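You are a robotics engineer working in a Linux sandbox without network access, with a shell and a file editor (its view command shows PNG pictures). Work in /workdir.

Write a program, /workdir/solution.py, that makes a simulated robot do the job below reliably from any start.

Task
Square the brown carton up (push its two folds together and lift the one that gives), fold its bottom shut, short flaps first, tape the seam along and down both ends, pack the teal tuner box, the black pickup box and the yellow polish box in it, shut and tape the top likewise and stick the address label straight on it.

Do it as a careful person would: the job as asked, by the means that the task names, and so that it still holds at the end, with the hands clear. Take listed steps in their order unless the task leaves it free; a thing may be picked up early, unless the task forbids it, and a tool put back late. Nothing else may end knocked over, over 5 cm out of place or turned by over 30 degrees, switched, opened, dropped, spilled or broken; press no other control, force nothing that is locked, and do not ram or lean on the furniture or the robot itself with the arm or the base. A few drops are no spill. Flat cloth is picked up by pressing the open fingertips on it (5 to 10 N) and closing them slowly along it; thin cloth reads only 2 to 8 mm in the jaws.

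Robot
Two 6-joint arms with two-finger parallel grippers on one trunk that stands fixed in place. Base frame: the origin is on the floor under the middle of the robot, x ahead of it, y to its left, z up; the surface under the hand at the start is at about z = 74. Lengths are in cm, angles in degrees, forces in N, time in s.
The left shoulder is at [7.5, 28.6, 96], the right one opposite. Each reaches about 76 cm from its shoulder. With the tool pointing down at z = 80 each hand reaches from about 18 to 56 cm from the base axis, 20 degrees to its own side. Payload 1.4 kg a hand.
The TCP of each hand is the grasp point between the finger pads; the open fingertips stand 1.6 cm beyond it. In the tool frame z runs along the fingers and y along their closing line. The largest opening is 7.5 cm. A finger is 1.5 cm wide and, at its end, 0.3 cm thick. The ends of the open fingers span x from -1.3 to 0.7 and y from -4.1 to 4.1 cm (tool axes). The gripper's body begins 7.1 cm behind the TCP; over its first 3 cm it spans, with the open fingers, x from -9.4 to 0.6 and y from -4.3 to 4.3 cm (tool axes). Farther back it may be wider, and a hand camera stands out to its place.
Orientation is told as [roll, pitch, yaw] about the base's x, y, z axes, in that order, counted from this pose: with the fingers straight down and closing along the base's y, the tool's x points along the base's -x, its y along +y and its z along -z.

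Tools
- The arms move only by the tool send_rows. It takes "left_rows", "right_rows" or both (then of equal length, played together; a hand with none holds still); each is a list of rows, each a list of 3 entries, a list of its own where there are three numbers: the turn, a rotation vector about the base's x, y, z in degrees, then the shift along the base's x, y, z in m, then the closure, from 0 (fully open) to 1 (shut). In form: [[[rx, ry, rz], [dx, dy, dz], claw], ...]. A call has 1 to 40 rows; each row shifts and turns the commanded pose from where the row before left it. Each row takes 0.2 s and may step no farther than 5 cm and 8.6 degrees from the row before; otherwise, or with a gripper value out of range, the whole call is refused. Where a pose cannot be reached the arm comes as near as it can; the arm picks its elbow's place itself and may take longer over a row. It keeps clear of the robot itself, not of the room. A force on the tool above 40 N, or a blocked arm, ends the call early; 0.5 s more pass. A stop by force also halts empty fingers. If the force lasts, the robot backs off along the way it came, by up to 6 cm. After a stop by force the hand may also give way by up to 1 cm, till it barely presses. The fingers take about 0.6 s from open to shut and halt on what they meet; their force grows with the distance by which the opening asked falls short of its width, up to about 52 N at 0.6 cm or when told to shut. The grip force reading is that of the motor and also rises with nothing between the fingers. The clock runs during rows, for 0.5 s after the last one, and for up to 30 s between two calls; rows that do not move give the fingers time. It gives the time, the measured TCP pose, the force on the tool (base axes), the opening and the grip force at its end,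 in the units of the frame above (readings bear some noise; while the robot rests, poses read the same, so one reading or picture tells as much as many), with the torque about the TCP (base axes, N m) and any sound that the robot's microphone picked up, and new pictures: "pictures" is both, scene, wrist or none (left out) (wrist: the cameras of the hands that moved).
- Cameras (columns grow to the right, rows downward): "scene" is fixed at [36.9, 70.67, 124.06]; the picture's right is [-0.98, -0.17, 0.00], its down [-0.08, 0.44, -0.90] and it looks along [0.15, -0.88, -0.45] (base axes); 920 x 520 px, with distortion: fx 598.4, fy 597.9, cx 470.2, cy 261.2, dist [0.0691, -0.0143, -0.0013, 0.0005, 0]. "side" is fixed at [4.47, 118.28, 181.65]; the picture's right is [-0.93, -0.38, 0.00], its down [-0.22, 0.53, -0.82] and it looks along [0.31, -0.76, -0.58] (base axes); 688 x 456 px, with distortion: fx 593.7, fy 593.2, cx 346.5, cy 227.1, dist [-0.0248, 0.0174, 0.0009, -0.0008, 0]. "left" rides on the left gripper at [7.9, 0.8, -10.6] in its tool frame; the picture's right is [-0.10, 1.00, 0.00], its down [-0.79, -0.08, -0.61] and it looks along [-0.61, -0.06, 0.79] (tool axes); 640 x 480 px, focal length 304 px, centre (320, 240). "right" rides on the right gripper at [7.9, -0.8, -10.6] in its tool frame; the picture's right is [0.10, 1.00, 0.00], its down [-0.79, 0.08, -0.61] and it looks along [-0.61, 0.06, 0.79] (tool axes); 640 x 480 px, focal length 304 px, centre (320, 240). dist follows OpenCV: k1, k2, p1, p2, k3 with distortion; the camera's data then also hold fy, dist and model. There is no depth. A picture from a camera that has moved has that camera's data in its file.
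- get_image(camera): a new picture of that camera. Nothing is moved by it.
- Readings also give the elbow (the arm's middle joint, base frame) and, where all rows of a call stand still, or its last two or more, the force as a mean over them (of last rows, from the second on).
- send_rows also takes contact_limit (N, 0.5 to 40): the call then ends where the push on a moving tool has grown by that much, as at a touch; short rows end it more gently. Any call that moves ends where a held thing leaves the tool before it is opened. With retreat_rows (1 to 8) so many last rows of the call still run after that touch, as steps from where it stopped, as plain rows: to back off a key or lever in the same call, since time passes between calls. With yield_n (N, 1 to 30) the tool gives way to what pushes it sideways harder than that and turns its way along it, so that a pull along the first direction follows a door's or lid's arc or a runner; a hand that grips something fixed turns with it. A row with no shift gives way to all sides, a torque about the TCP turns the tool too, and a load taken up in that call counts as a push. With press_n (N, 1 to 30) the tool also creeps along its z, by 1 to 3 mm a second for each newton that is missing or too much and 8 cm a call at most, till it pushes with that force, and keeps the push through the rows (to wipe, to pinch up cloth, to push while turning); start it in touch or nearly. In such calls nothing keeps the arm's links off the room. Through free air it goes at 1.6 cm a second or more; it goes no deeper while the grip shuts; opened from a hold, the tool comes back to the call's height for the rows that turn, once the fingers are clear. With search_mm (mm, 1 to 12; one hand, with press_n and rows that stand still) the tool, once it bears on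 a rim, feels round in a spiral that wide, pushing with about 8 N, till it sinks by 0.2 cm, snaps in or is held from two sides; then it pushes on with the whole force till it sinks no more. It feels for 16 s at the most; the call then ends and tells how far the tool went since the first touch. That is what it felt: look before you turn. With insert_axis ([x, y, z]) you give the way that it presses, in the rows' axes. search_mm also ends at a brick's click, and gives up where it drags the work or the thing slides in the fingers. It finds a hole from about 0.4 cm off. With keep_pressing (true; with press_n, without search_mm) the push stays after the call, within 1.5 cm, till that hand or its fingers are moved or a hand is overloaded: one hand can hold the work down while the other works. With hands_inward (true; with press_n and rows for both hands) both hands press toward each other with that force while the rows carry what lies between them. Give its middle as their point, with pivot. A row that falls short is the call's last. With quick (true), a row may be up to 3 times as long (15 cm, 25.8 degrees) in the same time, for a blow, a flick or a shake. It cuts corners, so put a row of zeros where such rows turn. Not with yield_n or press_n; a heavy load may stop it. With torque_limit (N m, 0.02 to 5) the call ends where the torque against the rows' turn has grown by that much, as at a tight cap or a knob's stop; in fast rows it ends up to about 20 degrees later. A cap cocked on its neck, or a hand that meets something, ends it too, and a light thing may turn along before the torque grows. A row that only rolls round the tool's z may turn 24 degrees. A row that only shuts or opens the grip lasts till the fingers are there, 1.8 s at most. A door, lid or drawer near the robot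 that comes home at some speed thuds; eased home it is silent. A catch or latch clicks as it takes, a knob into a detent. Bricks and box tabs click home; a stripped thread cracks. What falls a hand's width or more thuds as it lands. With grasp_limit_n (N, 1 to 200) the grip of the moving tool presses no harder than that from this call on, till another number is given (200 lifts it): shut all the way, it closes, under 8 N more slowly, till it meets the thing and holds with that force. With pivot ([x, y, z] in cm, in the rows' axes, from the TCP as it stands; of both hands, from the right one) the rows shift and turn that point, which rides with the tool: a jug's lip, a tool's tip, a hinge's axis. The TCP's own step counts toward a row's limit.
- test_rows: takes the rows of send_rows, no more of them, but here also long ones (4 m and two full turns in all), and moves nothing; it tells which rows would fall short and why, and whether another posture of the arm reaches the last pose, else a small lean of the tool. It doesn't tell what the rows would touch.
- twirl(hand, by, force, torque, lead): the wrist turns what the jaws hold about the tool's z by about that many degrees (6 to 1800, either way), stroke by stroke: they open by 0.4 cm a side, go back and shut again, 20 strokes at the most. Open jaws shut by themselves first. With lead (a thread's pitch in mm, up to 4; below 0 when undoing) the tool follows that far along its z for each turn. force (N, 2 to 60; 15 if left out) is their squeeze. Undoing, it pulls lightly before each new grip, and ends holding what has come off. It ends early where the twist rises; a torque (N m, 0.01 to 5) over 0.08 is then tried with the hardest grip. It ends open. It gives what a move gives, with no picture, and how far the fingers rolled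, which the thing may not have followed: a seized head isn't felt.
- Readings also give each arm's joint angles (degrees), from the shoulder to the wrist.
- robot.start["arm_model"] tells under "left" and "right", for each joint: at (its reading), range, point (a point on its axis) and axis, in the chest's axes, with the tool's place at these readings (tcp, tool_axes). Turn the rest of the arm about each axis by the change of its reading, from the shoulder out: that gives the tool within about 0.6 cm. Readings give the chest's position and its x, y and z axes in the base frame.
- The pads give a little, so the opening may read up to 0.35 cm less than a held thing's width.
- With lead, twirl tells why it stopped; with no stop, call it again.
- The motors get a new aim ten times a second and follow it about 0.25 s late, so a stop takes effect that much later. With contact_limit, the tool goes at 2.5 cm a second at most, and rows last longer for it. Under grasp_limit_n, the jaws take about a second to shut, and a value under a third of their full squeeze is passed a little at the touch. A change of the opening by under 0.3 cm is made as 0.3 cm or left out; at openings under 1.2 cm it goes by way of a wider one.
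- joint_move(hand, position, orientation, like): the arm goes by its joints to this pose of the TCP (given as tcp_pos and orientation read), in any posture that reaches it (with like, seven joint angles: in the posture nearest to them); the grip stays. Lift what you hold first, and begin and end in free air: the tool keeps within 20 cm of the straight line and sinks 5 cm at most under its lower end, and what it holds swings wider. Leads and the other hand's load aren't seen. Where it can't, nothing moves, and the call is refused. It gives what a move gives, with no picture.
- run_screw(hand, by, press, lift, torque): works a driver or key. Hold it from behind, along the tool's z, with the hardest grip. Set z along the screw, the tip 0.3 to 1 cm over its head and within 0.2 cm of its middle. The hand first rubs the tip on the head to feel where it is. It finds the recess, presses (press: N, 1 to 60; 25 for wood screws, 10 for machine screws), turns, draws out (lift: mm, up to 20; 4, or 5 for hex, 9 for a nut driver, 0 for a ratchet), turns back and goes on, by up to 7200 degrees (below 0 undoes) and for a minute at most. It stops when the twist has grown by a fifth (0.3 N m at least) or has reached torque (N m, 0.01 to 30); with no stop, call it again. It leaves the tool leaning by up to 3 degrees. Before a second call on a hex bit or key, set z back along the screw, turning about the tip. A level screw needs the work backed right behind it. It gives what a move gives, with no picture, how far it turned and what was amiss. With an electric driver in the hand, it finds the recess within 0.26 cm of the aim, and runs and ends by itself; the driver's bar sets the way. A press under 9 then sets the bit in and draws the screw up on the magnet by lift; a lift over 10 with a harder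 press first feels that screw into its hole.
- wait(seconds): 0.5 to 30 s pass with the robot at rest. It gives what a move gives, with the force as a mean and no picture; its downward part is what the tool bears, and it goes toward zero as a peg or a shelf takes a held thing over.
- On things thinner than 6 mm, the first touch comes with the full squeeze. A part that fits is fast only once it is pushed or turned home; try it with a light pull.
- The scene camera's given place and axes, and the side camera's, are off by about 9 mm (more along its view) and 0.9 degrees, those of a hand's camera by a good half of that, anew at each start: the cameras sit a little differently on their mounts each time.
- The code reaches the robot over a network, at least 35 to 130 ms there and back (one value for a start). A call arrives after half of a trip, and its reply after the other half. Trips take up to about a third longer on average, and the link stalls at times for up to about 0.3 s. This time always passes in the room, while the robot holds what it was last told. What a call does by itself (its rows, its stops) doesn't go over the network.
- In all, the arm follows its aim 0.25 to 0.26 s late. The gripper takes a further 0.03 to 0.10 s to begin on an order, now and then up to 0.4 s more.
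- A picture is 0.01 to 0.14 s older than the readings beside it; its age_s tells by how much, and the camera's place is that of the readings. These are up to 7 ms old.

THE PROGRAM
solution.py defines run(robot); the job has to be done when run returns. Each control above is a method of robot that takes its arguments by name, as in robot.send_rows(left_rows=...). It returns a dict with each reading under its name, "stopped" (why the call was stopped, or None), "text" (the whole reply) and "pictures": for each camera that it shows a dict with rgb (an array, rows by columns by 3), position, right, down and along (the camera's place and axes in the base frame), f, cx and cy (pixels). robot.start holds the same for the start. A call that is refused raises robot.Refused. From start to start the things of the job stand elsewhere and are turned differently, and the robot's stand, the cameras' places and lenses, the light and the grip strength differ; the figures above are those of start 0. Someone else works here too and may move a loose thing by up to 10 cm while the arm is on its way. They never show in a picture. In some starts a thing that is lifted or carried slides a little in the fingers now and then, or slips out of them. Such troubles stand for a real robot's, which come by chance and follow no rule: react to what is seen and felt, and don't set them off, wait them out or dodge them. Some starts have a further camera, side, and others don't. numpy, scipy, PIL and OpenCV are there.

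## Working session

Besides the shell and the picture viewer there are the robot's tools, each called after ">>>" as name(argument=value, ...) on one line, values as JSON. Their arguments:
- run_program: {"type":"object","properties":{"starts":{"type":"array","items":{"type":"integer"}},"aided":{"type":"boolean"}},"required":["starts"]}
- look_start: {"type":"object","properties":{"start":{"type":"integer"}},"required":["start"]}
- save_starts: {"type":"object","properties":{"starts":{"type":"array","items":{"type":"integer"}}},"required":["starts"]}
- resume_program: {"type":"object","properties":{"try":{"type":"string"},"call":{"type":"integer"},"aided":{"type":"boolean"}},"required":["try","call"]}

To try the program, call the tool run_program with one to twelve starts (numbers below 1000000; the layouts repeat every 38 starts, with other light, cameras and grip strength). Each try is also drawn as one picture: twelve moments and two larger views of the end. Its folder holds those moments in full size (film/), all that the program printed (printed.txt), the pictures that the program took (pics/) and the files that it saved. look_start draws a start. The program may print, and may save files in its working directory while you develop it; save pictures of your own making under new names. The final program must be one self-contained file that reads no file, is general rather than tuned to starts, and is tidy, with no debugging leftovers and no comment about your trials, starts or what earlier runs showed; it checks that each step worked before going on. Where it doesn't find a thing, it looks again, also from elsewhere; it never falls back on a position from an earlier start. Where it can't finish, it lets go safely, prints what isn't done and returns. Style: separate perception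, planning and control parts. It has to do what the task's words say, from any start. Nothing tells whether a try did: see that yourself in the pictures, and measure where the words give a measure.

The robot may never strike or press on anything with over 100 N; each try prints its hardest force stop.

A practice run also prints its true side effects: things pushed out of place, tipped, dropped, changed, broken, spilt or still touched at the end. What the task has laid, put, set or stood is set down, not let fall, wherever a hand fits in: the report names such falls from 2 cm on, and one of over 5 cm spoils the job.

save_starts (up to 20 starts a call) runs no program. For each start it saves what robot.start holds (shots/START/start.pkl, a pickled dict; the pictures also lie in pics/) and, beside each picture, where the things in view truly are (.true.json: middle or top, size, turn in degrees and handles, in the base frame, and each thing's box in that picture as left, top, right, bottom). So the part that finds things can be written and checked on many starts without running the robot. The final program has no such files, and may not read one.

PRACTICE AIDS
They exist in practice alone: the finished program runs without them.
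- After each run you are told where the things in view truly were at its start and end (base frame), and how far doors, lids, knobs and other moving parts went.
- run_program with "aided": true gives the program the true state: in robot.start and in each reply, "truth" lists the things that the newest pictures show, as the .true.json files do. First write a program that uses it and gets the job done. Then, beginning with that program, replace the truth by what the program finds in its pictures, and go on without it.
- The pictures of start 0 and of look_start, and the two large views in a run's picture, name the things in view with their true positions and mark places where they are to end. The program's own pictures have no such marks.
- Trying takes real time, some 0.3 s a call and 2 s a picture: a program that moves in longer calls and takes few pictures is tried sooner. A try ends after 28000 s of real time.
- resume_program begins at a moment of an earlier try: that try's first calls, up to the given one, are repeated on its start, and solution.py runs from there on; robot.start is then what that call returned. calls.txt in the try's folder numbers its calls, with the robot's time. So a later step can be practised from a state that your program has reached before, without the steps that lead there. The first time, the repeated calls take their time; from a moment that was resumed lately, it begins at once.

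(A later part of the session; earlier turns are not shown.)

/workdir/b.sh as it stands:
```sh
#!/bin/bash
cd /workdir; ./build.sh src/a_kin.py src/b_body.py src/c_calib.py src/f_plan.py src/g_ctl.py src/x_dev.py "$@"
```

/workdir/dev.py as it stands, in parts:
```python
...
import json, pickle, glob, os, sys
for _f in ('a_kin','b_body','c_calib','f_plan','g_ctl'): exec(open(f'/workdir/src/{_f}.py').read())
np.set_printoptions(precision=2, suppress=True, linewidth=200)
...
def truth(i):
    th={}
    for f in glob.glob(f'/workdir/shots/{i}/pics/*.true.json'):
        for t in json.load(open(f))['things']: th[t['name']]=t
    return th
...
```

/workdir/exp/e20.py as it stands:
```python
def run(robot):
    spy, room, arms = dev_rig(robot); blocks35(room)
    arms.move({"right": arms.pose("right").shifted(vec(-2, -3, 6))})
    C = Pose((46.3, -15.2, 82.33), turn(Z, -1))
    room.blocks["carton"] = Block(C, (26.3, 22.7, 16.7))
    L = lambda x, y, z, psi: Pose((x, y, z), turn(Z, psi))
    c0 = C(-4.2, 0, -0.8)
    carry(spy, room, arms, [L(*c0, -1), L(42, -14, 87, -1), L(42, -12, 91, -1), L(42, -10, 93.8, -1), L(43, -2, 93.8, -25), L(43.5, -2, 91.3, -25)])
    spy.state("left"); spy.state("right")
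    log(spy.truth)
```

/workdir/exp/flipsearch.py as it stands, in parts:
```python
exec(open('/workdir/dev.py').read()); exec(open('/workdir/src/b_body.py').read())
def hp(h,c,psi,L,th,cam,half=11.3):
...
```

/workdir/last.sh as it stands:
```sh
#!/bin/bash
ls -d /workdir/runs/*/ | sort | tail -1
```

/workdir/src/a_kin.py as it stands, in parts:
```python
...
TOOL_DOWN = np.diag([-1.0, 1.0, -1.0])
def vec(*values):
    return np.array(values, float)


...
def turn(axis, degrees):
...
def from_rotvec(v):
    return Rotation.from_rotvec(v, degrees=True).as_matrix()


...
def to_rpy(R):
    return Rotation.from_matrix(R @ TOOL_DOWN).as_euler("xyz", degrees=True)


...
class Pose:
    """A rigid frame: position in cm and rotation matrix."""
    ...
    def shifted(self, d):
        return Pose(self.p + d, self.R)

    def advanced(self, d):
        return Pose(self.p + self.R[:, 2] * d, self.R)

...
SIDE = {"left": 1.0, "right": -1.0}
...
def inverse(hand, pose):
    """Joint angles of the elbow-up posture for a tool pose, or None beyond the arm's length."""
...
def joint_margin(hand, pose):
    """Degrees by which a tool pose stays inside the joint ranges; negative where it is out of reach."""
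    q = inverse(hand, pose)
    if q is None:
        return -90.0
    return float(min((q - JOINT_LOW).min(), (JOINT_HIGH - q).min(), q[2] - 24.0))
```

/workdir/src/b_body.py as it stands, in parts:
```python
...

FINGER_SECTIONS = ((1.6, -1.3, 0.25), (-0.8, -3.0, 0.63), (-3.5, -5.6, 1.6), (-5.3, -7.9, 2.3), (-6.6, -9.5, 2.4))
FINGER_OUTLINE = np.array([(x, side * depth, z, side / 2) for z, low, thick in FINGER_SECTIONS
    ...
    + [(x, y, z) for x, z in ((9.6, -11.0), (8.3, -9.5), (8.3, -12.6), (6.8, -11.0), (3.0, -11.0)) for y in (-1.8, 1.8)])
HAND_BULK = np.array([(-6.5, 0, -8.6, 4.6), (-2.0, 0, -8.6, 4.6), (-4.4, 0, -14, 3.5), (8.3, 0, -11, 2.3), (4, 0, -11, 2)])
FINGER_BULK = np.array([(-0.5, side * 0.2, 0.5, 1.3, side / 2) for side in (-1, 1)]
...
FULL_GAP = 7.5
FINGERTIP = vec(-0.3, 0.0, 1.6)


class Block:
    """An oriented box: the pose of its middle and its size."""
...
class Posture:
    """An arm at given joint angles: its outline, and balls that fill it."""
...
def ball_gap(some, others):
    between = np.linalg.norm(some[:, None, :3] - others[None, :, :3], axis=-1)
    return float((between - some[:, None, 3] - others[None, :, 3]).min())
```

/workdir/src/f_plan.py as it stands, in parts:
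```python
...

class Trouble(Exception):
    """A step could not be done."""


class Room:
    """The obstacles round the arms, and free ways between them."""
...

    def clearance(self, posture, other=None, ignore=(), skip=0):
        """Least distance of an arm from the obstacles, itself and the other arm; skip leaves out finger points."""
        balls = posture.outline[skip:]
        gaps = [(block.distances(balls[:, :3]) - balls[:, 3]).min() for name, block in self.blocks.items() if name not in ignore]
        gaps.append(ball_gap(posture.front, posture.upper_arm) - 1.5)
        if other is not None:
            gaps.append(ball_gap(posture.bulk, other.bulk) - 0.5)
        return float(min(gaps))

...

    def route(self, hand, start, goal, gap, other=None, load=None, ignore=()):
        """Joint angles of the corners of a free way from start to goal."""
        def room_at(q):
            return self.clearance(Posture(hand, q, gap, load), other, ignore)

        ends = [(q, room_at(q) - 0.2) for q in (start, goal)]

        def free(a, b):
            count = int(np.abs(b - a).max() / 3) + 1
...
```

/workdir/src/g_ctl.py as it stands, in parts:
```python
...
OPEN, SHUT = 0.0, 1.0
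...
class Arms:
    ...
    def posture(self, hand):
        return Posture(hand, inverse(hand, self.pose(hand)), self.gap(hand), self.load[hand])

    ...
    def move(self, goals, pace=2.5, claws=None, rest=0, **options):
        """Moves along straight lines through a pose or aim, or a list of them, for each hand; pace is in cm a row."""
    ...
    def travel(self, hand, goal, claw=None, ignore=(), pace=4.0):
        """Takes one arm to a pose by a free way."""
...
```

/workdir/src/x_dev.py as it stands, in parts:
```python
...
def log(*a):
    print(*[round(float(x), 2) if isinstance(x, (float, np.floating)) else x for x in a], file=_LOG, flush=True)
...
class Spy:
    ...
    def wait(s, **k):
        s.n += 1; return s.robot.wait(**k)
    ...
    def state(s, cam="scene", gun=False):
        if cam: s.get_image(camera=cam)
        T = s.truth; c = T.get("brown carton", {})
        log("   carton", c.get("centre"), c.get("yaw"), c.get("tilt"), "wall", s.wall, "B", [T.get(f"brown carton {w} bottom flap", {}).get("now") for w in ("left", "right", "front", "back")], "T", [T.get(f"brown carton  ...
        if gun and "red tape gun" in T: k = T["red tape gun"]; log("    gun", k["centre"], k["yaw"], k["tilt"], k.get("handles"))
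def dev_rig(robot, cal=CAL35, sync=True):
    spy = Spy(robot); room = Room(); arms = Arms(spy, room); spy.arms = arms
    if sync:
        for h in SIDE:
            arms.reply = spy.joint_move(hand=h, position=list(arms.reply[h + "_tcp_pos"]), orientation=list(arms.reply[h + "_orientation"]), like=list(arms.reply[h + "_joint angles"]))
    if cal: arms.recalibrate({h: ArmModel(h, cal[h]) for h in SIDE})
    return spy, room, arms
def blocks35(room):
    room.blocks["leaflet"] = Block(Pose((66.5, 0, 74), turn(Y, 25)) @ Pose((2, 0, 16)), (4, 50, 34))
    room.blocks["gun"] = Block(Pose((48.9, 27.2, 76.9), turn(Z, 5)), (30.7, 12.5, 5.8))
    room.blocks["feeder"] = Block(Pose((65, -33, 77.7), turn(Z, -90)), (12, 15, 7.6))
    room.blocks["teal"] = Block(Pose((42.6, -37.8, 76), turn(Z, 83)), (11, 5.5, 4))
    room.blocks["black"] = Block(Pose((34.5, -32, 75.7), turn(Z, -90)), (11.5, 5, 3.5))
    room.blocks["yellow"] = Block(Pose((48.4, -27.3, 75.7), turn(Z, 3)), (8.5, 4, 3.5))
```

View /workdir/pics/m.png

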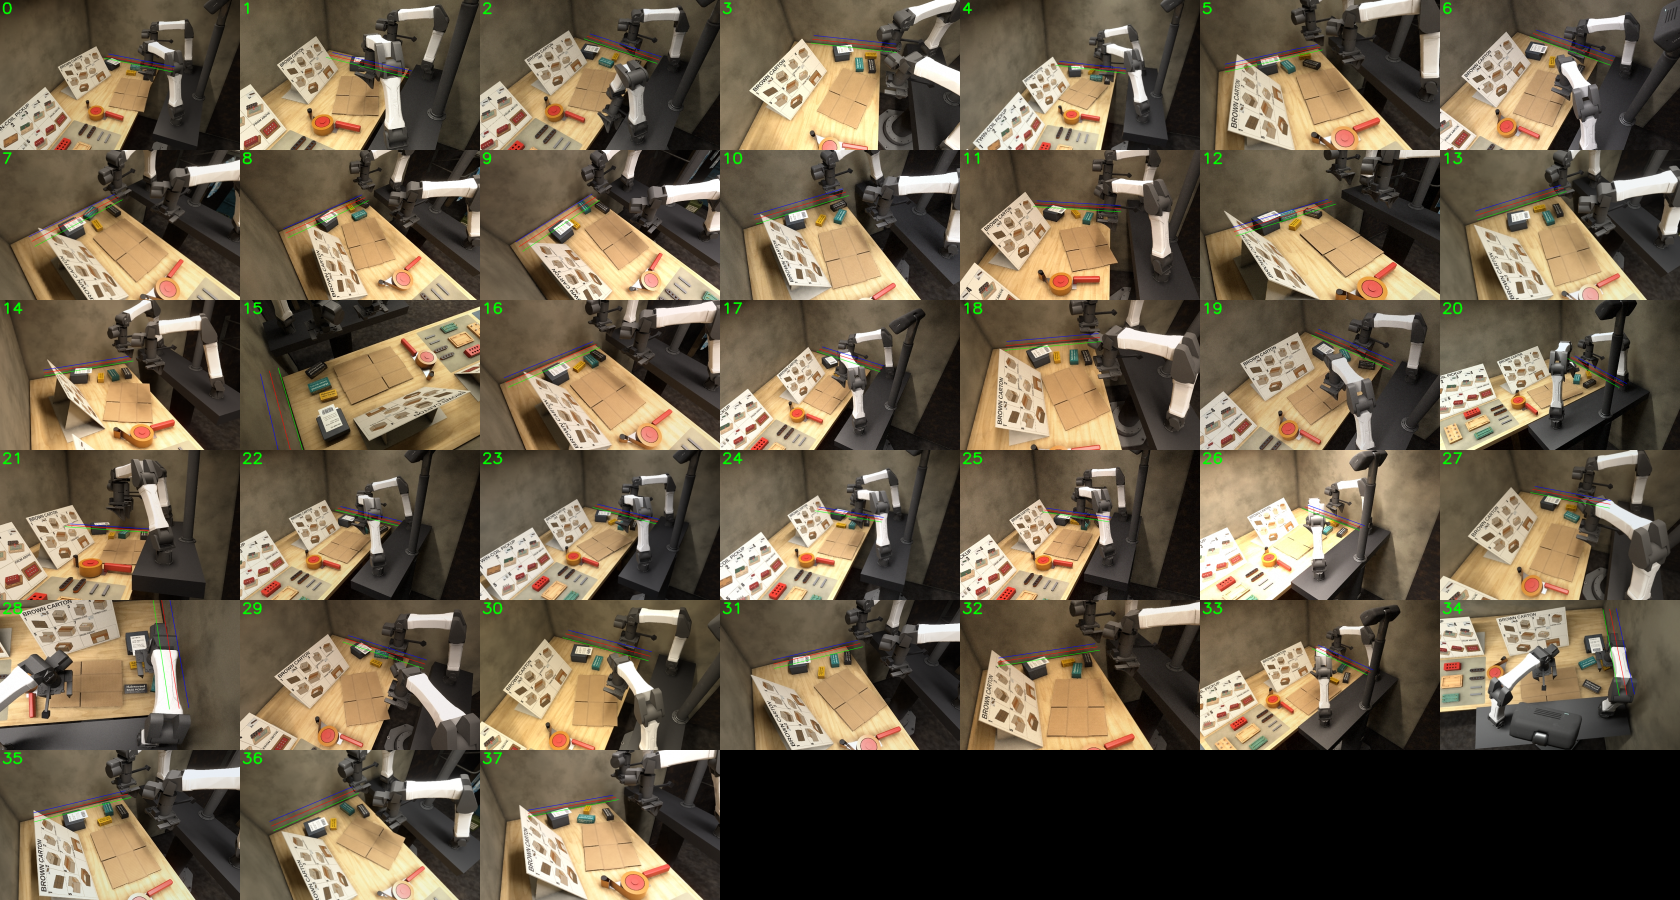

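```bash
cd /workdir; cat > /tmp/w.py <<'E'
exec(open('/workdir/dev.py').read())
for i in range(38):
    T=truth(i); L=T.get('leaflet')
    f=lambda n:(f"{T[n]['centre'][0]:.0f},{T[n]['centre'][1]:.0f},{T[n]['yaw']:.0f}" if n in T else '-')
    print(i,'leaf',L and (L['centre'][:2],L['yaw']),'| gun',f('red tape gun'),'| cart',f('brown carton'),'| lab',f('address label'),'|',f('teal tuner box'),f('black pickup box'),f('yellow polish box'),'| base',f('green pickup base'))
E
python3 /tmp/w.py
```

```text
0 leaf None | gun - | cart 43,9,-83 | lab 73,-30,-108 | 52,-35,-167 40,-27,102 54,-25,-172 | base -
1 leaf None | gun 42,22,10 | cart 40,-2,-67 | lab 55,-39,-70 | 43,-36,-71 30,-33,-91 31,-45,21 | base -
2 leaf None | gun 52,34,5 | cart 45,11,-72 | lab 70,-28,-77 | 54,-24,1 32,-32,95 51,-34,101 | base -
3 leaf None | gun - | cart 54,9,-106 | lab 60,-34,-70 | 48,-25,-80 39,-25,-81 40,-36,-173 | base -
4 leaf None | gun - | cart 52,2,-107 | lab 64,-35,-68 | 44,-28,5 34,-28,-87 51,-40,-103 | base -
5 leaf None | gun - | cart 40,6,-96 | lab 61,-37,-90 | 52,-32,102 36,-28,-53 37,-40,-12 | base -
6 leaf None | gun 50,31,2 | cart 46,10,-83 | lab 69,-29,-78 | 44,-24,-79 35,-26,91 56,-26,113 | base -
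7 leaf None | gun 49,22,5 | cart 46,0,-90 | lab 64,-38,-90 | 48,-45,-158 34,-37,-90 52,-32,82 | base -
8 leaf None | gun 44,21,3 | cart 50,-4,-108 | lab 59,-41,-77 | 38,-33,-3 27,-44,103 39,-45,85 | base -
9 leaf None | gun 44,23,7 | cart - | lab 61,-37,-86 | 37,-45,-98 27,-35,-87 53,-37,-84 | base -
10 leaf None | gun - | cart 48,10,-100 | lab 64,-33,-96 | 38,-25,43 34,-36,8 51,-28,44 | base -
11 leaf None | gun 48,31,8 | cart 39,8,-68 | lab 66,-29,-107 | 43,-28,80 35,-33,93 53,-34,-57 | base -
12 leaf None | gun 52,22,3 | cart 45,-0,-87 | lab 70,-43,-78 | 58,-47,-178 42,-40,118 58,-35,-145 | base -
13 leaf None | gun - | cart 49,13,-100 | lab 64,-28,-100 | 47,-23,-95 38,-27,-99 48,-35,-10 | base -
14 leaf None | gun - | cart 48,11,-115 | lab 63,-31,-107 | 44,-26,-91 34,-26,-97 53,-26,72 | base -
15 leaf None | gun 49,32,5 | cart 46,10,-90 | lab 64,-28,-90 | 43,-27,-90 32,-25,-70 50,-25,83 | base -
16 leaf None | gun 44,27,-2 | cart 46,4,-88 | lab 60,-33,-85 | 38,-32,-91 30,-34,-82 47,-32,19 | base -
17 leaf None | gun - | cart 45,9,-93 | lab 63,-32,-121 | 42,-26,-96 33,-27,-94 51,-24,71 | base -
18 leaf None | gun - | cart 44,9,-72 | lab 64,-30,-65 | 43,-27,-94 35,-26,-84 54,-28,-88 | base -
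19 leaf None | gun - | cart 51,11,-106 | lab 68,-29,-100 | 55,-36,139 37,-36,-158 45,-22,125 | base -
20 leaf None | gun - | cart 46,11,-95 | lab 65,-28,-115 | 48,-23,132 36,-27,-86 48,-36,148 | base -
21 leaf None | gun - | cart 28,3,-83 | lab 56,-41,-64 | 37,-34,84 22,-34,-83 45,-28,-83 | base -
22 leaf None | gun - | cart 46,10,-90 | lab 64,-28,-90 | 43,-27,-90 32,-32,77 52,-36,14 | base -
23 leaf None | gun - | cart 49,13,-108 | lab 66,-30,-68 | 45,-25,99 36,-30,101 56,-27,70 | base -
24 leaf None | gun - | cart 42,11,-88 | lab 58,-34,-96 | 42,-24,-90 33,-33,-76 52,-18,-177 | base -
25 leaf None | gun - | cart 42,10,-90 | lab 58,-28,-90 | 38,-27,-90 28,-36,125 49,-30,178 | base -
26 leaf None | gun - | cart 49,8,-89 | lab 58,-31,-71 | 41,-24,-85 29,-30,-84 44,-38,173 | base -
27 leaf None | gun - | cart 46,12,-91 | lab 64,-34,-93 | 46,-24,-15 34,-34,-110 50,-35,4 | base -
28 leaf None | gun 36,26,4 | cart 38,4,-93 | lab 55,-33,-88 | 35,-41,163 32,-29,-92 46,-32,-86 | base -
29 leaf None | gun - | cart 46,4,-54 | lab 68,-38,-109 | 54,-43,-165 39,-39,120 54,-32,-4 | base -
30 leaf None | gun 47,33,0 | cart 42,7,-70 | lab 67,-32,-77 | 55,-28,-84 38,-26,-36 38,-39,-156 | base -
31 leaf None | gun 52,29,-2 | cart 48,6,-74 | lab 70,-37,-99 | 48,-34,76 38,-33,69 60,-26,-111 | base -
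32 leaf None | gun - | cart 52,9,-107 | lab 65,-32,-74 | 43,-24,-111 34,-33,81 46,-34,-178 | base -
33 leaf None | gun - | cart 37,15,-91 | lab 61,-32,-103 | 41,-34,102 30,-26,-63 35,-15,-174 | base -
34 leaf None | gun - | cart 27,8,-87 | lab 54,-33,-87 | 43,-27,110 25,-27,-125 41,-38,-159 | base -
35 leaf None | gun 49,27,5 | cart 46,6,-90 | lab 64,-33,-90 | 43,-38,83 34,-32,-90 48,-27,3 | base -
36 leaf None | gun 42,32,1 | cart - | lab 63,-29,-95 | 38,-34,102 29,-26,-96 54,-27,62 | base -
37 leaf None | gun 51,32,-2 | cart 54,10,-106 | lab 70,-30,-82 | 56,-23,-33 40,-24,-97 50,-35,58 | base -
```

```bash
cd /workdir
python3 - <<'E'
s=open('/workdir/src/x_dev.py').read()
s=s.replace('''Block(Pose((66.5, 0, 74), turn(Y, 25)) @ Pose((2, 0, 16)), (4, 50, 34))''','''Block(Pose((66.7, -2.5, 74), turn(Y, 25)) @ Pose((2, 0, 15)), (4, 42, 30))
    room.blocks["wall"] = Block(Pose((50, -61, 100)), (200, 20, 200))''')
open('/workdir/src/x_dev.py','w').write(s)
E
./b.sh exp/lib1.py exp/e20.py
```

```text
(no output)
```

>>> resume_program(try="runs/021_start35", call=30, aided=true)

```text
start 35: the program ran to its end; ended at 70 s after 26 calls; force stops 0; side effects: none; picture: runs/032_start35/film.png
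truly, at the start (base frame, cm): brown carton middle [46.5, 5.5, 74.2], turned -90.0 degrees; teal tuner box middle [42.6, -37.8, 76.0], turned 83.0 degrees; brown carton inside top [42.0, 5.5, 82.3], turned -90.0 degrees; black pickup box middle [34.5, -32.0, 75.7], turned -90.0 degrees; yellow polish box middle [48.4, -27.3, 75.7], turned 3.0 degrees; address label middle [63.5, -33.0, 81.5], turned -90.0 degrees; brown carton front bottom flap middle [37.4, 5.5, 74.2], turned to 0.0 degrees (shut 90.0, open 0.0); brown carton left bottom flap middle [37.8, 8.5, 74.8], turned to 0.0 degrees (shut 90.0, open 0.0); brown carton back bottom flap middle [37.4, -10.5, 75.1], turned to 0.0 degrees (shut 90.0, open 0.0); brown carton left wall middle [46.5, 8.5, 74.8], turned to 2.0 degrees (shut 90.0, open 0.0); brown carton back wall middle [46.5, -10.5, 75.1], turned to 178.0 degrees (shut 90.0, open 0.0); brown carton back top flap middle [55.6, -10.5, 75.1], turned to 0.0 degrees (shut 90.0, open 0.0); brown carton left top flap middle [55.2, 8.5, 74.8], turned to 0.0 degrees (shut 90.0, open 0.0); brown carton front top flap middle [55.6, 5.5, 74.2], turned to 0.0 degrees (shut 90.0, open 0.0); red tape gun middle [48.9, 27.2, 76.9], turned 5.0 degrees; label feeder middle [66.1, -33.0, 77.7], turned -90.0 degrees
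truly, at the end (base frame, cm): brown carton middle [36.5, 2.5, 87.1], turned -111.0 degrees; teal tuner box middle [42.6, -37.8, 76.0], turned 83.0 degrees; brown carton inside top [44.1, -0.5, 91.6], turned -111.0 degrees; black pickup box middle [34.5, -32.0, 75.7], turned -90.0 degrees; yellow polish box middle [48.5, -28.6, 75.7], turned -1.0 degrees; address label middle [63.5, -33.0, 81.5], turned -90.0 degrees; brown carton right bottom flap middle [39.8, -11.6, 95.9], turned to 0.1 degrees (shut 90.0, open 0.0); brown carton left bottom flap middle [47.9, 9.3, 95.9], turned to 0.0 degrees (shut 90.0, open 0.0); brown carton right wall middle [39.8, -11.6, 87.1], turned to 84.6 degrees (shut 90.0, open 0.0); brown carton left wall middle [47.9, 9.3, 87.1], turned to 84.6 degrees (shut 90.0, open 0.0); brown carton right top flap middle [39.8, -11.6, 78.4], turned to -0.0 degrees (shut 90.0, open 0.0); brown carton left top flap middle [47.8, 9.2, 78.4], turned to 1.2 degrees (shut 90.0, open 0.0); brown carton back bottom flap middle [51.1, -4.8, 96.3], turned to 0.0 degrees (shut 90.0, open 0.0); brown carton front bottom flap middle [36.5, 2.4, 96.3], turned to 0.2 degrees (shut 90.0, open 0.0); brown carton back wall middle [51.1, -4.8, 87.1], turned to 95.4 degrees (shut 90.0, open 0.0); red tape gun middle [48.9, 27.4, 76.9], turned 5.0 degrees
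truly, parts that move: brown carton front bottom flap turns from 90 (shut) to 0 (open) degrees: 0 at the start, 0 to 0.2 on the way, 0.2 at the end; brown carton left bottom flap turns from 90 (shut) to 0 (open) degrees: 0 at the start, 0 to 0 on the way, 0 at the end; brown carton back bottom flap turns from 90 (shut) to 0 (open) degrees: 0 at the start, 0 to 0 on the way, 0 at the end; brown carton left wall turns from 90 (shut) to 0 (open) degrees: 2 at the start, 2 to 93.8 on the way, 84.6 at the end; brown carton back wall turns from 90 (shut) to 0 (open) degrees: 178 at the start, 86.2 to 178 on the way, 95.4 at the end; brown carton back top flap turns from 90 (shut) to 0 (open) degrees: 0 at the start, 0 to 0 on the way, 0 at the end; brown carton left top flap turns from 90 (shut) to 0 (open) degrees: 0 at the start, 0 to 1.3 on the way, 1.2 at the end; brown carton front top flap turns from 90 (shut) to 0 (open) degrees: 0 at the start, 0 to 0.1 on the way, 0.1 at the end
```

```bash
cd /workdir; cut -c1-170 $(./last.sh)log.txt | grep -v '^{'
```

```text
#3 t46 r tip [ 44.04 -19.13  97.25] [ -6. -20.   4.] F [ 1. -0. -2.] gap 7.49 
left (42, 45, -25) 7.55
right (42, 15, -25) 2.9
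#4 t49 l tip [42.98 -0.41 81.57] [-53. -26.  19.] F [ 3. -1. -2.] gap 0.0 
#5 t54 r tip [ 42.73 -29.99  81.4 ] [ 43.   2. -19.] F [1. 1. 3.] gap 0.0 
#6 t55 l tip [43.22 -2.87 82.02] [-54. -26.  19.] F [-2.  3.  2.] gap 0.0 
#6 t55 r tip [ 42.7  -27.65  81.26] [ 44.   2. -19.] F [ 3. -1. -2.] gap 0.0 
#7 t56 l tip [43.14 -2.74 81.72] [-54. -26.  19.] F [1. 0. 2.] gap 0.0 
#7 t56 r tip [ 42.71 -27.58  81.2 ] [ 44.   2. -19.] F [ 2. -3.  0.] gap 0.0 
#8 t57 r tip [ 42.77 -27.53  81.26] [ 44.   2. -19.] F [ 2. -3. -1.] gap 0.0 
#9 t58 l tip [43.19 -3.4  81.8 ] [-54. -26.  19.] F [1. 1. 0.] gap 0.0 
#9 t58 r tip [ 42.88 -26.79  81.32] [ 44.   2. -19.] F [ 3. -2. -2.] gap 0.0 
#10 t59 l tip [43.   -3.52 81.84] [-55. -26.  19.] F [-1.  4. -1.] gap 0.0 
#10 t59 r tip [ 42.79 -26.61  81.48] [ 45.   2. -19.] F [-0. -5. -1.] gap 0.0 
   carton [46.4, -14.3, 74.2] -92.0 0 wall 90.1 B [0.0, 0.1, 0.2, 0.0] T [1.3, -0.0, 0.1, 0.0]
#12 t61 l tip [42.75 -2.4  87.22] [-55. -25.  19.] F [ 0.  3. -3.] gap 0.0 
#12 t61 r tip [ 42.7  -25.48  86.79] [ 45.   2. -19.] F [-0. -4. -3.] gap 0.0 
   carton [43.1, -13.1, 78.7] -91.0 20 wall 89.0 B [0.0, 0.1, 0.2, 0.0] T [1.3, -0.0, 0.1, 0.0]
#14 t62 l tip [42.87 -0.39 91.06] [-55. -25.  19.] F [-1.  4. -3.] gap 0.0 
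#14 t62 r tip [ 42.75 -23.52  90.85] [ 45.   2. -19.] F [ 1. -5. -2.] gap 0.0 
   carton [39.8, -11.1, 83.0] -91.0 40 wall 88.9 B [0.0, 0.1, 0.2, 0.0] T [1.3, -0.0, 0.1, 0.0]
#16 t64 l tip [42.77  1.6  93.77] [-55. -25.  19.] F [-0.  4. -2.] gap 0.0 
#16 t64 r tip [ 42.72 -21.51  93.66] [ 45.   2. -19.] F [-2. -4. -2.] gap 0.0 
   carton [33.1, -9.1, 94.1] -88.0 113 wall 88.7 B [0.0, 0.1, 0.2, 0.0] T [1.3, -0.0, 0.1, 0.0]
#18 t67 l tip [48.44  8.15 94.01] [-55. -26.  -4.] F [-2.  3. -1.] gap 0.0 
#18 t67 r tip [ 38.58 -12.8   93.9 ] [ 45.   3. -42.] F [ 2. -5. -0.] gap 0.0 
   carton [35.6, 2.7, 90.4] -113.0 88 wall 85.1 B [0.0, 0.1, 0.2, 0.0] T [1.3, -0.0, 0.1, 0.0]
#20 t68 l tip [48.96  8.15 91.64] [-55. -26.  -4.] F [ 2.  5. -0.] gap 0.0 
#20 t68 r tip [ 38.96 -12.72  91.26] [ 45.   4. -43.] F [-3. -4.  0.] gap 0.0 
   carton [36.2, 2.9, 88.0] -114.0 88 wall 85.1 B [0.0, 0.1, 0.2, 0.0] T [1.3, -0.0, 0.1, 0.0]
#22 t69 l tip [49.29  8.42 91.33] [-54. -26.  -4.] F [3. 0. 0.] gap 0.0 
#22 t69 r tip [ 39.14 -12.95  91.13] [ 44.   3. -43.] F [-0. -0.  0.] gap 0.0 
#23 t70 l tip [50.6  11.21 91.48] [-54. -26.  -4.] F [-5. -0. -1.] gap 0.0 
#23 t70 r tip [ 38.32 -15.75  91.2 ] [ 45.   2. -44.] F [ 3.  1. -1.] gap 0.0 
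   carton [36.5, 2.5, 87.1] -111.0 90 wall 84.6 B [0.0, 0.1, 0.2, 0.0] T [1.2, -0.0, 0.1, 0.0]
   carton [36.5, 2.5, 87.1] -111.0 90 wall 84.6 B [0.0, 0.1, 0.2, 0.0] T [1.2, -0.0, 0.1, 0.0]
   carton [36.5, 2.5, 87.1] -111.0 90 wall 84.6 B [0.0, 0.1, 0.2, 0.0] T [1.2, -0.0, 0.1, 0.0]
```

```bash
cd /workdir; tail -1 runs/032_start35/calls.txt
python3 - <<'E'
s=open('/workdir/src/b_body.py').read()
a=s.index('FINGER_SECTIONS'); b=s.index('HAND_BULK')
s=s[:a]+'''FINGER_SECTIONS = ((1.6, -1.3, 0.25), (0.4, -2.1, 0.45), (-0.8, -3.0, 0.63), (-2.1, -4.3, 1.1), (-3.5, -5.6, 1.6),
                   (-5.0, -7.6, 2.2), (-6.6, -9.5, 2.4))
FINGER_OUTLINE = np.array([(x, side * depth, z, side / 2) for z, low, thick in FINGER_SECTIONS
                           for x in np.linspace(low, 0.7, int(2.0 - low / 2)) for depth in (0.0, thick) for side in (-1, 1)])
HOUSING = np.array(
    [(x, y, z) for x in np.linspace(-9.4, 0.6, 6) for y in np.linspace(-4.3, 4.3, 5) for z in (-7.1, -8.6, -10.1)
     if abs(y) > 4 or abs(x + 4.4) > 4]
    + [(-4.4 + 3 * math.cos(a), 3 * math.sin(a), z) for a in np.arange(8) * math.pi / 4 for z in (-12.5, -15, -17.5, -20)]
    + [(x, y, z) for x, z in ((9.6, -11.0), (8.3, -9.5), (8.3, -12.6), (6.8, -11.0)) for y in (-1.8, 0.0, 1.8)]
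    + [(x, 0.0, -11.0) for x in (2.0, 3.6, 5.2)])
'''+s[b:]
s=s.replace("FINGERTIP = vec(-0.3, 0.0, 1.6)\n","FINGERTIP = vec(-0.3, 0.0, 1.6)\nFINGER_TAPER = np.maximum(1.0, 6.0 / (1.601 - FINGER_OUTLINE[:, 2]))\n")
s+='''

def touch_pose(axes, point, direction, gap=0.0):
    """The tool pose at which the fingertips' foremost corner in a direction lies on a point, and that corner."""
    corners = np.array([(x, y * (gap / 2 + 0.25), 1.6) for x in (-1.3, 0.7) for y in (-1, 1)])
    corner = corners[np.argmax(corners @ axes.T @ direction)]
    return Pose(point - axes @ FINGERTIP - direction * (direction @ axes @ (corner - FINGERTIP)), axes), corner
'''
open('/workdir/src/b_body.py','w').write(s)
s=open('/workdir/src/f_plan.py').read()
a=s.index('    def clearance'); b=s.index('    def route')
s=s[:a]+'''    def clearance(self, posture, other=None, ignore=(), touched=()):
        """Least distance of an arm from the obstacles, itself and the other arm. Fingertips may meet touched blocks."""
        points, radii = posture.outline[:, :3], posture.outline[:, 3]
        gaps = [(block.distances(points) - radii).min() for name, block in self.blocks.items() if name not in ignore]
        for block in touched:
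            distances = block.distances(points) - radii
            distances[:len(FINGER_TAPER)] = np.where(FINGER_TAPER > 10, 10, distances[:len(FINGER_TAPER)] * FINGER_TAPER)
            gaps.append(distances.min())
        gaps.append(ball_gap(posture.front, posture.upper_arm) - 1.5)
        if other is not None:
            gaps.append(ball_gap(posture.bulk, other.bulk) - 0.5)
        return float(min(gaps))

    def ease(self, hand, pose, gap, other=None, load=None, ignore=(), touched=()):
        """How well an arm takes a pose: its clearance in cm, or less where a joint nears its end."""
        reach = joint_margin(hand, pose) / 5
        if reach < 0.6:
            return reach - 5
        room = self.clearance(Posture(hand, inverse(hand, pose), gap, load), other, ignore, touched)
        return min(reach, room, 3.0) + 0.05 * min(reach, 7.0) + 0.05 * min(room, 6.0)

    def stroke(self, hand, stations, others=None, ignore=(), swing=32.0):
        """Tool axes for each station (point, push direction, touched blocks) of a shut fingertip's way."""
        near = np.einsum("aij,bij->ab", TOOL_TURNS, TOOL_TURNS)
        angles = np.degrees(np.arccos(np.clip((near - 1) / 2, -1, 1)))
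        cost, history = np.zeros(len(TOOL_TURNS)), []
        for k, (point, direction, touched) in enumerate(stations):
            if k:
                steps = cost[None, :] + np.where(angles > swing, np.inf, (angles / 100) ** 2)
                history.append(steps.argmin(axis=1))
                cost = steps.min(axis=1)
            for n in np.flatnonzero(np.isfinite(cost)):
                ease = -1.0
                if TOOL_TURNS[n][:, 2] @ direction > 0.2:
                    pose = touch_pose(TOOL_TURNS[n], point, direction)[0]
                    ease = self.ease(hand, pose, 0.0, others and others[k], None, ignore, touched)
                cost[n] += 4 / ease ** 2 if ease > 0.6 else np.inf
        if not np.isfinite(cost).any():
            raise Trouble(f"the {hand} hand has no room for a stroke")
        chosen = [int(cost.argmin())]
        for back in history[::-1]:
            chosen.append(back[chosen[-1]])
        return [TOOL_TURNS[n] for n in chosen[::-1]]

'''+s[b:]
s=s.replace('''class Trouble''','''TOOL_TURNS = np.array([from_rotvec((a, b, 0)) @ turn(Z, roll) @ TOOL_DOWN for a in range(-84, 85, 14) for b in range(-84, 57, 14)
                       for roll in range(-160, 161, 20) if math.hypot(a, b) < 86])


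class Trouble''')
open('/workdir/src/f_plan.py','w').write(s)
E
cat > src/d_things.py <<'E'


# ---------------------------------------------------------------- the things' shapes

CARD = 0.34
FLAP = 8.1
WALL_HALF = vec(11.17, 8.17)
HINGE_HEIGHT = (4.7, 5.1)
SHUT_HEIGHT = HINGE_HEIGHT[1] + CARD / 2
OPEN_HEIGHT = HINGE_HEIGHT[1] + FLAP


class Carton:
    """The squared carton. Its frame lies in the middle of the walls, x along the seam and z toward the upper end."""

    def __init__(self, pose):
        self.pose = pose

    def flap(self, axis, side, angle):
        """Frame on a flap's hinge, y along the flap and z out of its outer face. Axis 0 has the short flaps."""
        out = side * np.eye(3)[axis]
        along = math.cos(math.radians(angle)) * Z - math.sin(math.radians(angle)) * out
        across = np.cross(Z, out)
        return self.pose @ Pose(out * WALL_HALF[axis] + Z * HINGE_HEIGHT[axis], np.column_stack([across, along, np.cross(across, along)]))

    def flap_block(self, axis, side, angle):
        return Block(self.flap(axis, side, angle) @ Pose((0, FLAP / 2, 0)), (2 * WALL_HALF[1 - axis] - CARD, FLAP, CARD))

    def blocks(self, short, long):
        """Walls and upper flaps, these folded in by the given angles."""
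        blocks = []
        for axis, angle in enumerate((short, long)):
            for side in (1, -1):
                size = np.append(2 * WALL_HALF + CARD, OPEN_HEIGHT + HINGE_HEIGHT[axis])
                size[axis] = CARD
                middle = side * np.eye(3)[axis] * WALL_HALF[axis] + Z * (HINGE_HEIGHT[axis] - size[2] / 2)
                blocks += [Block(self.pose @ Pose(middle), size), self.flap_block(axis, side, angle)]
        return blocks

    def hull(self, below=OPEN_HEIGHT, above=OPEN_HEIGHT):
        return Block(self.pose @ Pose((0, 0, (above - below) / 2)), (*(2 * WALL_HALF + CARD), above + below))
E
sed -i "s/'c_calib','f_plan'/'c_calib','d_things','f_plan'/; " dev.py; sed -i 's#src/c_calib.py src/f_plan.py#src/c_calib.py src/d_things.py src/f_plan.py#' b.sh
cat > exp/lib2.py <<'E'

def flap_station(K, axis, side, angle, blocks, r=6.6, along=0.0, off=0.0):
    F = K.flap(axis, side, angle)
    return F(along, r, CARD / 2 + off), -F.R[:, 2], blocks
def plan_fold(room, K, axis, angles, other_angle, sides, r=6.6, along=None):
    plans, others = {}, None
    for h in sides:
        bl = lambda a: K.blocks(a, other_angle) if axis == 0 else K.blocks(other_angle, a)
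        al = (along or {}).get(h, 0.0)
        st = [flap_station(K, axis, sides[h], angles[0], bl(angles[0]), r, al, 2.5)] + [flap_station(K, axis, sides[h], a, bl(a), r, al) for a in angles]
        if others is None and len(sides) > 1:
            n = K.pose.R[:, axis] * sides[h]
            room.blocks["half"] = Block(Pose(K.pose.p - n * 17 + Z * 30, K.pose.R), (30, 30, 30))
        Rs = room.stroke(h, st, others, ignore=("carton",))
        room.blocks.pop("half", None)
        plans[h] = [touch_pose(R, p, d)[0] for R, (p, d, _) in zip(Rs, st)]
        for k, (P, s) in enumerate(zip(plans[h], st)):
            log(h, P(FINGERTIP), to_rpy(P.R).round(), "margin", joint_margin(h, P), "ease", room.ease(h, P, 0, others and others[k], None, ("carton",), s[2]))
        others = [Posture(h, inverse(h, P), 0) for P in plans[h]]
    return plans
E
cat > /tmp/t.py <<'E'
exec(open('/workdir/dev.py').read())
import time
os.chdir('/tmp'); exec(open('/workdir/src/x_dev.py').read()); log=lambda *a: print(*[round(x,1) if isinstance(x,float) else x for x in a]); exec(open('/workdir/exp/lib2.py').read())
room=Room(); blocks35(room); print(len(TOOL_TURNS),len(FINGER_OUTLINE),len(HOUSING))
K=Carton(Pose((43.8,-1.15,87.2),turn(Z,69)))
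t=time.time(); plan_fold(room,K,0,(0,25,50,75,100,130),0,{'left':1,'right':-1}); print(time.time()-t)
t=time.time(); plan_fold(room,K,1,(0,25,50,70,90),90,{'left':1,'right':-1}); print(time.time()-t)
E
python3 /tmp/t.py
```

```text
56 70.3 s get_image
1887 108 101
left [48.98 12.34 98.5 ] [  6. -57. -83.] margin 35.9 ease 3.7
left [48.08 10.01 98.5 ] [  6. -57. -83.] margin 37.8 ease 3.5
left [46.94  7.03 98.06] [  14.  -55. -108.] margin 34.0 ease 3.5
left [46.16  4.99 96.69] [ -4. -71. -97.] margin 16.6 ease 3.3
left [45.6   3.53 94.43] [ -6. -57. -97.] margin 19.6 ease 3.3
left [45.41  3.05 91.74] [ -8. -44. -97.] margin 14.3 ease 3.2
left [45.74  3.9  88.5 ] [   5.  -28. -101.] margin 34.2 ease 2.1
right [ 38.58 -14.76  98.5 ] [ -8. -44.  83.] margin 41.0 ease 3.7
right [ 39.47 -12.43  98.5 ] [ -8. -44.  83.] margin 43.9 ease 3.5
right [40.62 -9.43 98.11] [ -8. -44.  83.] margin 47.7 ease 3.6
right [41.55 -7.01 96.34] [ -8. -44.  83.] margin 53.3 ease 3.6
right [42.02 -5.79 94.26] [ -8. -44.  83.] margin 57.5 ease 3.5
right [42.19 -5.35 91.74] [ -8. -44.  83.] margin 57.8 ease 3.5
right [41.87 -6.17 88.54] [-12. -38.  64.] margin 56.5 ease 1.3
5.301818609237671
left [33.14  2.94 98.9 ] [ 28. -44. -72.] margin 51.8 ease 3.7
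left [35.48  2.05 98.9 ] [ 28. -44. -72.] margin 55.7 ease 3.5
left [38.47  0.9  98.44] [ 28. -44. -72.] margin 60.5 ease 3.6
left [40.64  0.06 96.86] [ 28. -44. -72.] margin 62.3 ease 3.6
left [41.74 -0.36 95.22] [ 28. -44. -72.] margin 62.0 ease 3.6
left [42.33 -0.59 93.25] [ 28. -44. -72.] margin 60.4 ease 3.5
right [54.78 -5.36 98.9 ] [ 65.  37. -16.] margin 19.2 ease 3.4
right [52.49 -4.49 98.9 ] [69. 19. -7.] margin 19.8 ease 2.0
right [49.72 -3.42 98.73] [56.  0.  0.] margin 25.6 ease 3.2
right [47.25 -2.47 97.23] [56.  0.  0.] margin 34.9 ease 3.4
right [45.85 -1.94 95.18] [56.  0.  0.] margin 35.3 ease 3.0
right [45.27 -1.71 92.68] [56.  0.  0.] margin 35.5 ease 1.7
3.765209197998047
```

```bash
cd /workdir; cat > exp/e21.py <<'E'
def run(robot):
    spy, room, arms = dev_rig(robot); blocks35(room)
    K = Carton(Pose((43.8, -1.15, 87.2), turn(Z, 69)))
    room.blocks["carton"] = K.hull()
    P = plan_fold(room, K, 0, (0, 25, 50, 75, 100, 130), 0, {"left": 1, "right": -1})
    for h in SIDE: arms.travel(h, P[h][0], SHUT)
    def to(*ks, pace=1.5):
        arms.move({h: [P[h][k] for k in ks] for h in SIDE}, pace=pace); spy.state()
    to(1, 2); to(3); to(4, 5); to(4, 3, 2); to(3, 4, 5, 6); to(5); to(4, 3)
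    arms.move({h: P[h][3].advanced(-5).shifted(Z * 2) for h in SIDE}); spy.state()
    P = plan_fold(room, K, 1, (0, 25, 50, 70, 90), 90, {"left": 1, "right": -1})
    for h in SIDE: arms.travel(h, P[h][0], SHUT)
    to(1, 2); to(3); to(4); to(5)
    arms.move({h: P[h][5].shifted(-Z * 1) for h in SIDE}, pace=0.5); spy.state()
    arms.move({h: P[h][5].shifted(-Z * 2) for h in SIDE}, pace=0.5); spy.state()
    to(5, 4, 3, 2); spy.wait(seconds=5); spy.state()
E
./b.sh exp/lib2.py exp/e21.py
```

```text
(no output)
```

>>> resume_program(try="runs/032_start35", call=56, aided=true)

```text
start 35: the program crashed; ended at 102 s after 18 calls; force stops 0; side effects: none; picture: runs/033_start35/film.png
truly, at the start (base frame, cm): brown carton middle [46.5, 5.5, 74.2], turned -90.0 degrees; teal tuner box middle [42.6, -37.8, 76.0], turned 83.0 degrees; brown carton inside top [42.0, 5.5, 82.3], turned -90.0 degrees; black pickup box middle [34.5, -32.0, 75.7], turned -90.0 degrees; yellow polish box middle [48.4, -27.3, 75.7], turned 3.0 degrees; address label middle [63.5, -33.0, 81.5], turned -90.0 degrees; brown carton front bottom flap middle [37.4, 5.5, 74.2], turned to 0.0 degrees (shut 90.0, open 0.0); brown carton left bottom flap middle [37.8, 8.5, 74.8], turned to 0.0 degrees (shut 90.0, open 0.0); brown carton back bottom flap middle [37.4, -10.5, 75.1], turned to 0.0 degrees (shut 90.0, open 0.0); brown carton left wall middle [46.5, 8.5, 74.8], turned to 2.0 degrees (shut 90.0, open 0.0); brown carton back wall middle [46.5, -10.5, 75.1], turned to 178.0 degrees (shut 90.0, open 0.0); brown carton back top flap middle [55.6, -10.5, 75.1], turned to 0.0 degrees (shut 90.0, open 0.0); brown carton left top flap middle [55.2, 8.5, 74.8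], turned to 0.0 degrees (shut 90.0, open 0.0); brown carton front top flap middle [55.6, 5.5, 74.2], turned to 0.0 degrees (shut 90.0, open 0.0); red tape gun middle [48.9, 27.2, 76.9], turned 5.0 degrees; label feeder middle [66.1, -33.0, 77.7], turned -90.0 degrees
truly, at the end (base frame, cm): brown carton middle [36.6, 3.0, 87.1], turned -111.0 degrees; teal tuner box middle [42.6, -37.8, 76.0], turned 83.0 degrees; brown carton inside top [44.3, 0.1, 91.6], turned -111.0 degrees; black pickup box middle [34.5, -32.0, 75.7], turned -90.0 degrees; yellow polish box middle [48.5, -28.6, 75.7], turned -1.0 degrees; address label middle [63.5, -33.0, 81.5], turned -90.0 degrees; brown carton right bottom flap middle [41.5, -7.6, 94.0], turned to 56.9 degrees (shut 90.0, open 0.0); brown carton left bottom flap middle [46.8, 7.0, 93.9], turned to 58.9 degrees (shut 90.0, open 0.0); brown carton front bottom flap middle [36.5, 3.0, 96.3], turned to -1.5 degrees (shut 90.0, open 0.0); brown carton left wall middle [48.1, 10.2, 87.1], turned to 87.5 degrees (shut 90.0, open 0.0); brown carton back bottom flap middle [51.8, -3.5, 96.3], turned to -1.5 degrees (shut 90.0, open 0.0); brown carton right wall middle [40.2, -10.7, 87.1], turned to 87.5 degrees (shut 90.0, open 0.0); brown carton back wall middle [51.7, -3.5, 87.1], turned to 92.5 degrees (shut 90.0, open 0.0); brown carton left top flap middle [48.1, 10.1, 78.4], turned to 1.2 degrees (shut 90.0, open 0.0); brown carton right top flap middle [40.2, -10.7, 78.4], turned to -0.0 degrees (shut 90.0, open 0.0); brown carton front top flap middle [36.6, 3.0, 78.0], turned to -0.0 degrees (shut 90.0, open 0.0)
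truly, parts that move: brown carton front bottom flap turns from 90 (shut) to 0 (open) degrees: 0 at the start, -1.5 to 0.2 on the way, -1.5 at the end; brown carton left bottom flap turns from 90 (shut) to 0 (open) degrees: 0 at the start, 0 to 115.7 on the way, 58.9 at the end; brown carton back bottom flap turns from 90 (shut) to 0 (open) degrees: 0 at the start, -1.5 to 0 on the way, -1.5 at the end; brown carton left wall turns from 90 (shut) to 0 (open) degrees: 2 at the start, 2 to 93.8 on the way, 87.5 at the end; brown carton back wall turns from 90 (shut) to 0 (open) degrees: 178 at the start, 86.2 to 178 on the way, 92.5 at the end; brown carton back top flap turns from 90 (shut) to 0 (open) degrees: 0 at the start, 0 to 0.5 on the way, 0.5 at the end; brown carton left top flap turns from 90 (shut) to 0 (open) degrees: 0 at the start, 0 to 1.3 on the way, 1.2 at the end; brown carton front top flap turns from 90 (shut) to 0 (open) degrees: 0 at the start, -0.3 to 0.2 on the way, -0 at the end
Traceback (most recent call last):
  File "solution.py", line 771, in run
    arms.move({h: P[h][3].advanced(-5).shifted(Z * 2) for h in SIDE}); spy.state()
    ~~~~~~~~~^^^^^^^^^^^^^^^^^^^^^^^^^^^^^^^^^^^^^^^^^^^^^^^^^^^^^^^^
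  File "solution.py", line 650, in move
    return self.play({hand: track[1:] + track[-1:] * rest for hand, track in tracks.items()}, claws, **options)
           ~~~~~~~~~^^^^^^^^^^^^^^^^^^^^^^^^^^^^^^^^^^^^^^^^^^^^^^^^^^^^^^^^^^^^^^^^^^^^^^^^^^^^^^^^^^^^^^^^^^^
  File "solution.py", line 618, in play
    commands = {hand: [self.command[hand]] + [self.command_for(hand, aim) for aim in track] for hand, track in tracks.items()}
                                              ~~~~~~~~~~~~~~~~^^^^^^^^^^^
  File "solution.py", line 612, in command_for
    raise Trouble(f"a place is out of the {hand} arm's reach")
<run_path>.Trouble: a place is out of the left arm's reach
```

```bash
cd /workdir; cut -c1-150 $(./last.sh)log.txt | grep -v 'margin'
```

```text
#3 t81 l tip [49.16 12.38 98.28] [  6. -57. -83.] F [ 2.  1. -2.] gap 0.0 
#4 t84 r tip [ 38.65 -14.85  98.43] [ -8. -44.  83.] F [-1.  0. -1.] gap 0.0 
#5 t86 l tip [47.67  7.47 98.1 ] [  16.  -53. -108.] F [4. 3. 2.] gap 0.0 
#5 t86 r tip [ 39.88 -10.15  97.51] [ -6. -42.  81.] F [-4. -4. -1.] gap 0.0 
   carton [36.7, 3.1, 87.1] -111.0 90 wall 86.0 B [14.3, 14.6, 0.2, 0.0] T [1.2, -0.0, None, 0.1]
#7 t88 l tip [46.69  5.42 96.5 ] [   0.  -70. -101.] F [-5.  2.  1.] gap 0.0 
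#7 t88 r tip [40.92 -7.76 96.08] [ -7. -42.  81.] F [-3. -5.  1.] gap 0.0 
   carton [36.7, 3.1, 87.1] -111.0 90 wall 86.0 B [37.6, 39.8, -0.1, -0.3] T [1.2, -0.0, 0.2, 0.1]
#9 t90 l tip [45.85  2.93 92.13] [ -6. -45. -98.] F [-4.  3.  2.] gap 0.0 
#9 t90 r tip [41.9  -5.42 91.98] [ -8. -43.  83.] F [-1. -2.  5.] gap 0.0 
   carton [36.8, 3.0, 87.1] -111.0 90 wall 87.6 B [85.3, 88.8, -1.5, -1.5] T [1.2, -0.0, 0.2, 0.5]
#11 t94 l tip [46.87  7.05 98.09] [  15.  -55. -108.] F [6. 0. 1.] gap 0.0 
#11 t94 r tip [40.72 -9.42 98.11] [ -8. -44.  83.] F [ 1.  1. -0.] gap 0.0 
   carton [36.6, 3.1, 87.1] -111.0 90 wall 86.6 B [42.6, 44.6, -1.5, -1.5] T [1.2, -0.0, 0.0, 0.5]
#13 t98 l tip [45.71  3.33 88.73] [   6.  -30. -102.] F [ 3. -2.  3.] gap 0.0 
#13 t98 r tip [42.5  -5.45 89.51] [-13. -40.  66.] F [-1.  0.  4.] gap 0.0 
   carton [36.7, 3.0, 87.1] -111.0 90 wall 87.6 B [115.7, 110.9, -1.5, -1.5] T [1.2, -0.0, -0.3, 0.5]
#15 t100 l tip [45.46  3.01 91.85] [ -8. -44. -97.] F [-7.  2. -1.] gap 0.0 
#15 t100 r tip [42.45 -5.23 92.08] [ -9. -44.  84.] F [-0. -0.  2.] gap 0.0 
   carton [36.7, 3.0, 87.1] -111.0 90 wall 87.6 B [88.4, 88.6, -1.5, -1.5] T [1.2, -0.0, -0.3, 0.5]
#17 t102 l tip [46.14  5.13 96.65] [ -4. -71. -97.] F [-5. -1.  1.] gap 0.0 
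#17 t102 r tip [41.61 -6.93 96.22] [ -8. -44.  83.] F [-0.  1. -2.] gap 0.0 
   carton [36.6, 3.0, 87.1] -111.0 90 wall 87.5 B [58.9, 56.9, -1.5, -1.5] T [1.2, -0.0, -0.0, 0.5]
```

```bash
cd /workdir; tail -1 runs/033_start35/calls.txt; cat > exp/e21.py <<'E'
def run(robot):
    spy, room, arms = dev_rig(robot); blocks35(room)
    K = Carton(Pose((44.15, -0.25, 87.2), turn(Z, 69)))
    room.blocks["carton"] = K.hull()
    def to(*ks, pace=1.5):
        arms.move({h: [P[h][k] for k in ks] for h in SIDE}, pace=pace); spy.state()
    arms.move({h: arms.pose(h).shifted(K.pose.R[:, 0] * 8 * SIDE[h] + Z * 2) for h in SIDE}); spy.state()
    P = plan_fold(room, K, 1, (0, 25, 50, 70, 90), 70, {"left": 1, "right": -1})
    for h in SIDE: arms.travel(h, P[h][0], SHUT)
    to(1, 2); to(3); to(4); to(5)
    for d in (1, 2):
        arms.move({h: P[h][5].shifted(-Z * d) for h in SIDE}, pace=0.5); spy.state()
    spy.state("right")
    to(5, 4, 3, 2); spy.wait(seconds=5); spy.state()
E
./b.sh exp/lib2.py exp/e21.py
```

```text
74 102.3 s get_image
```

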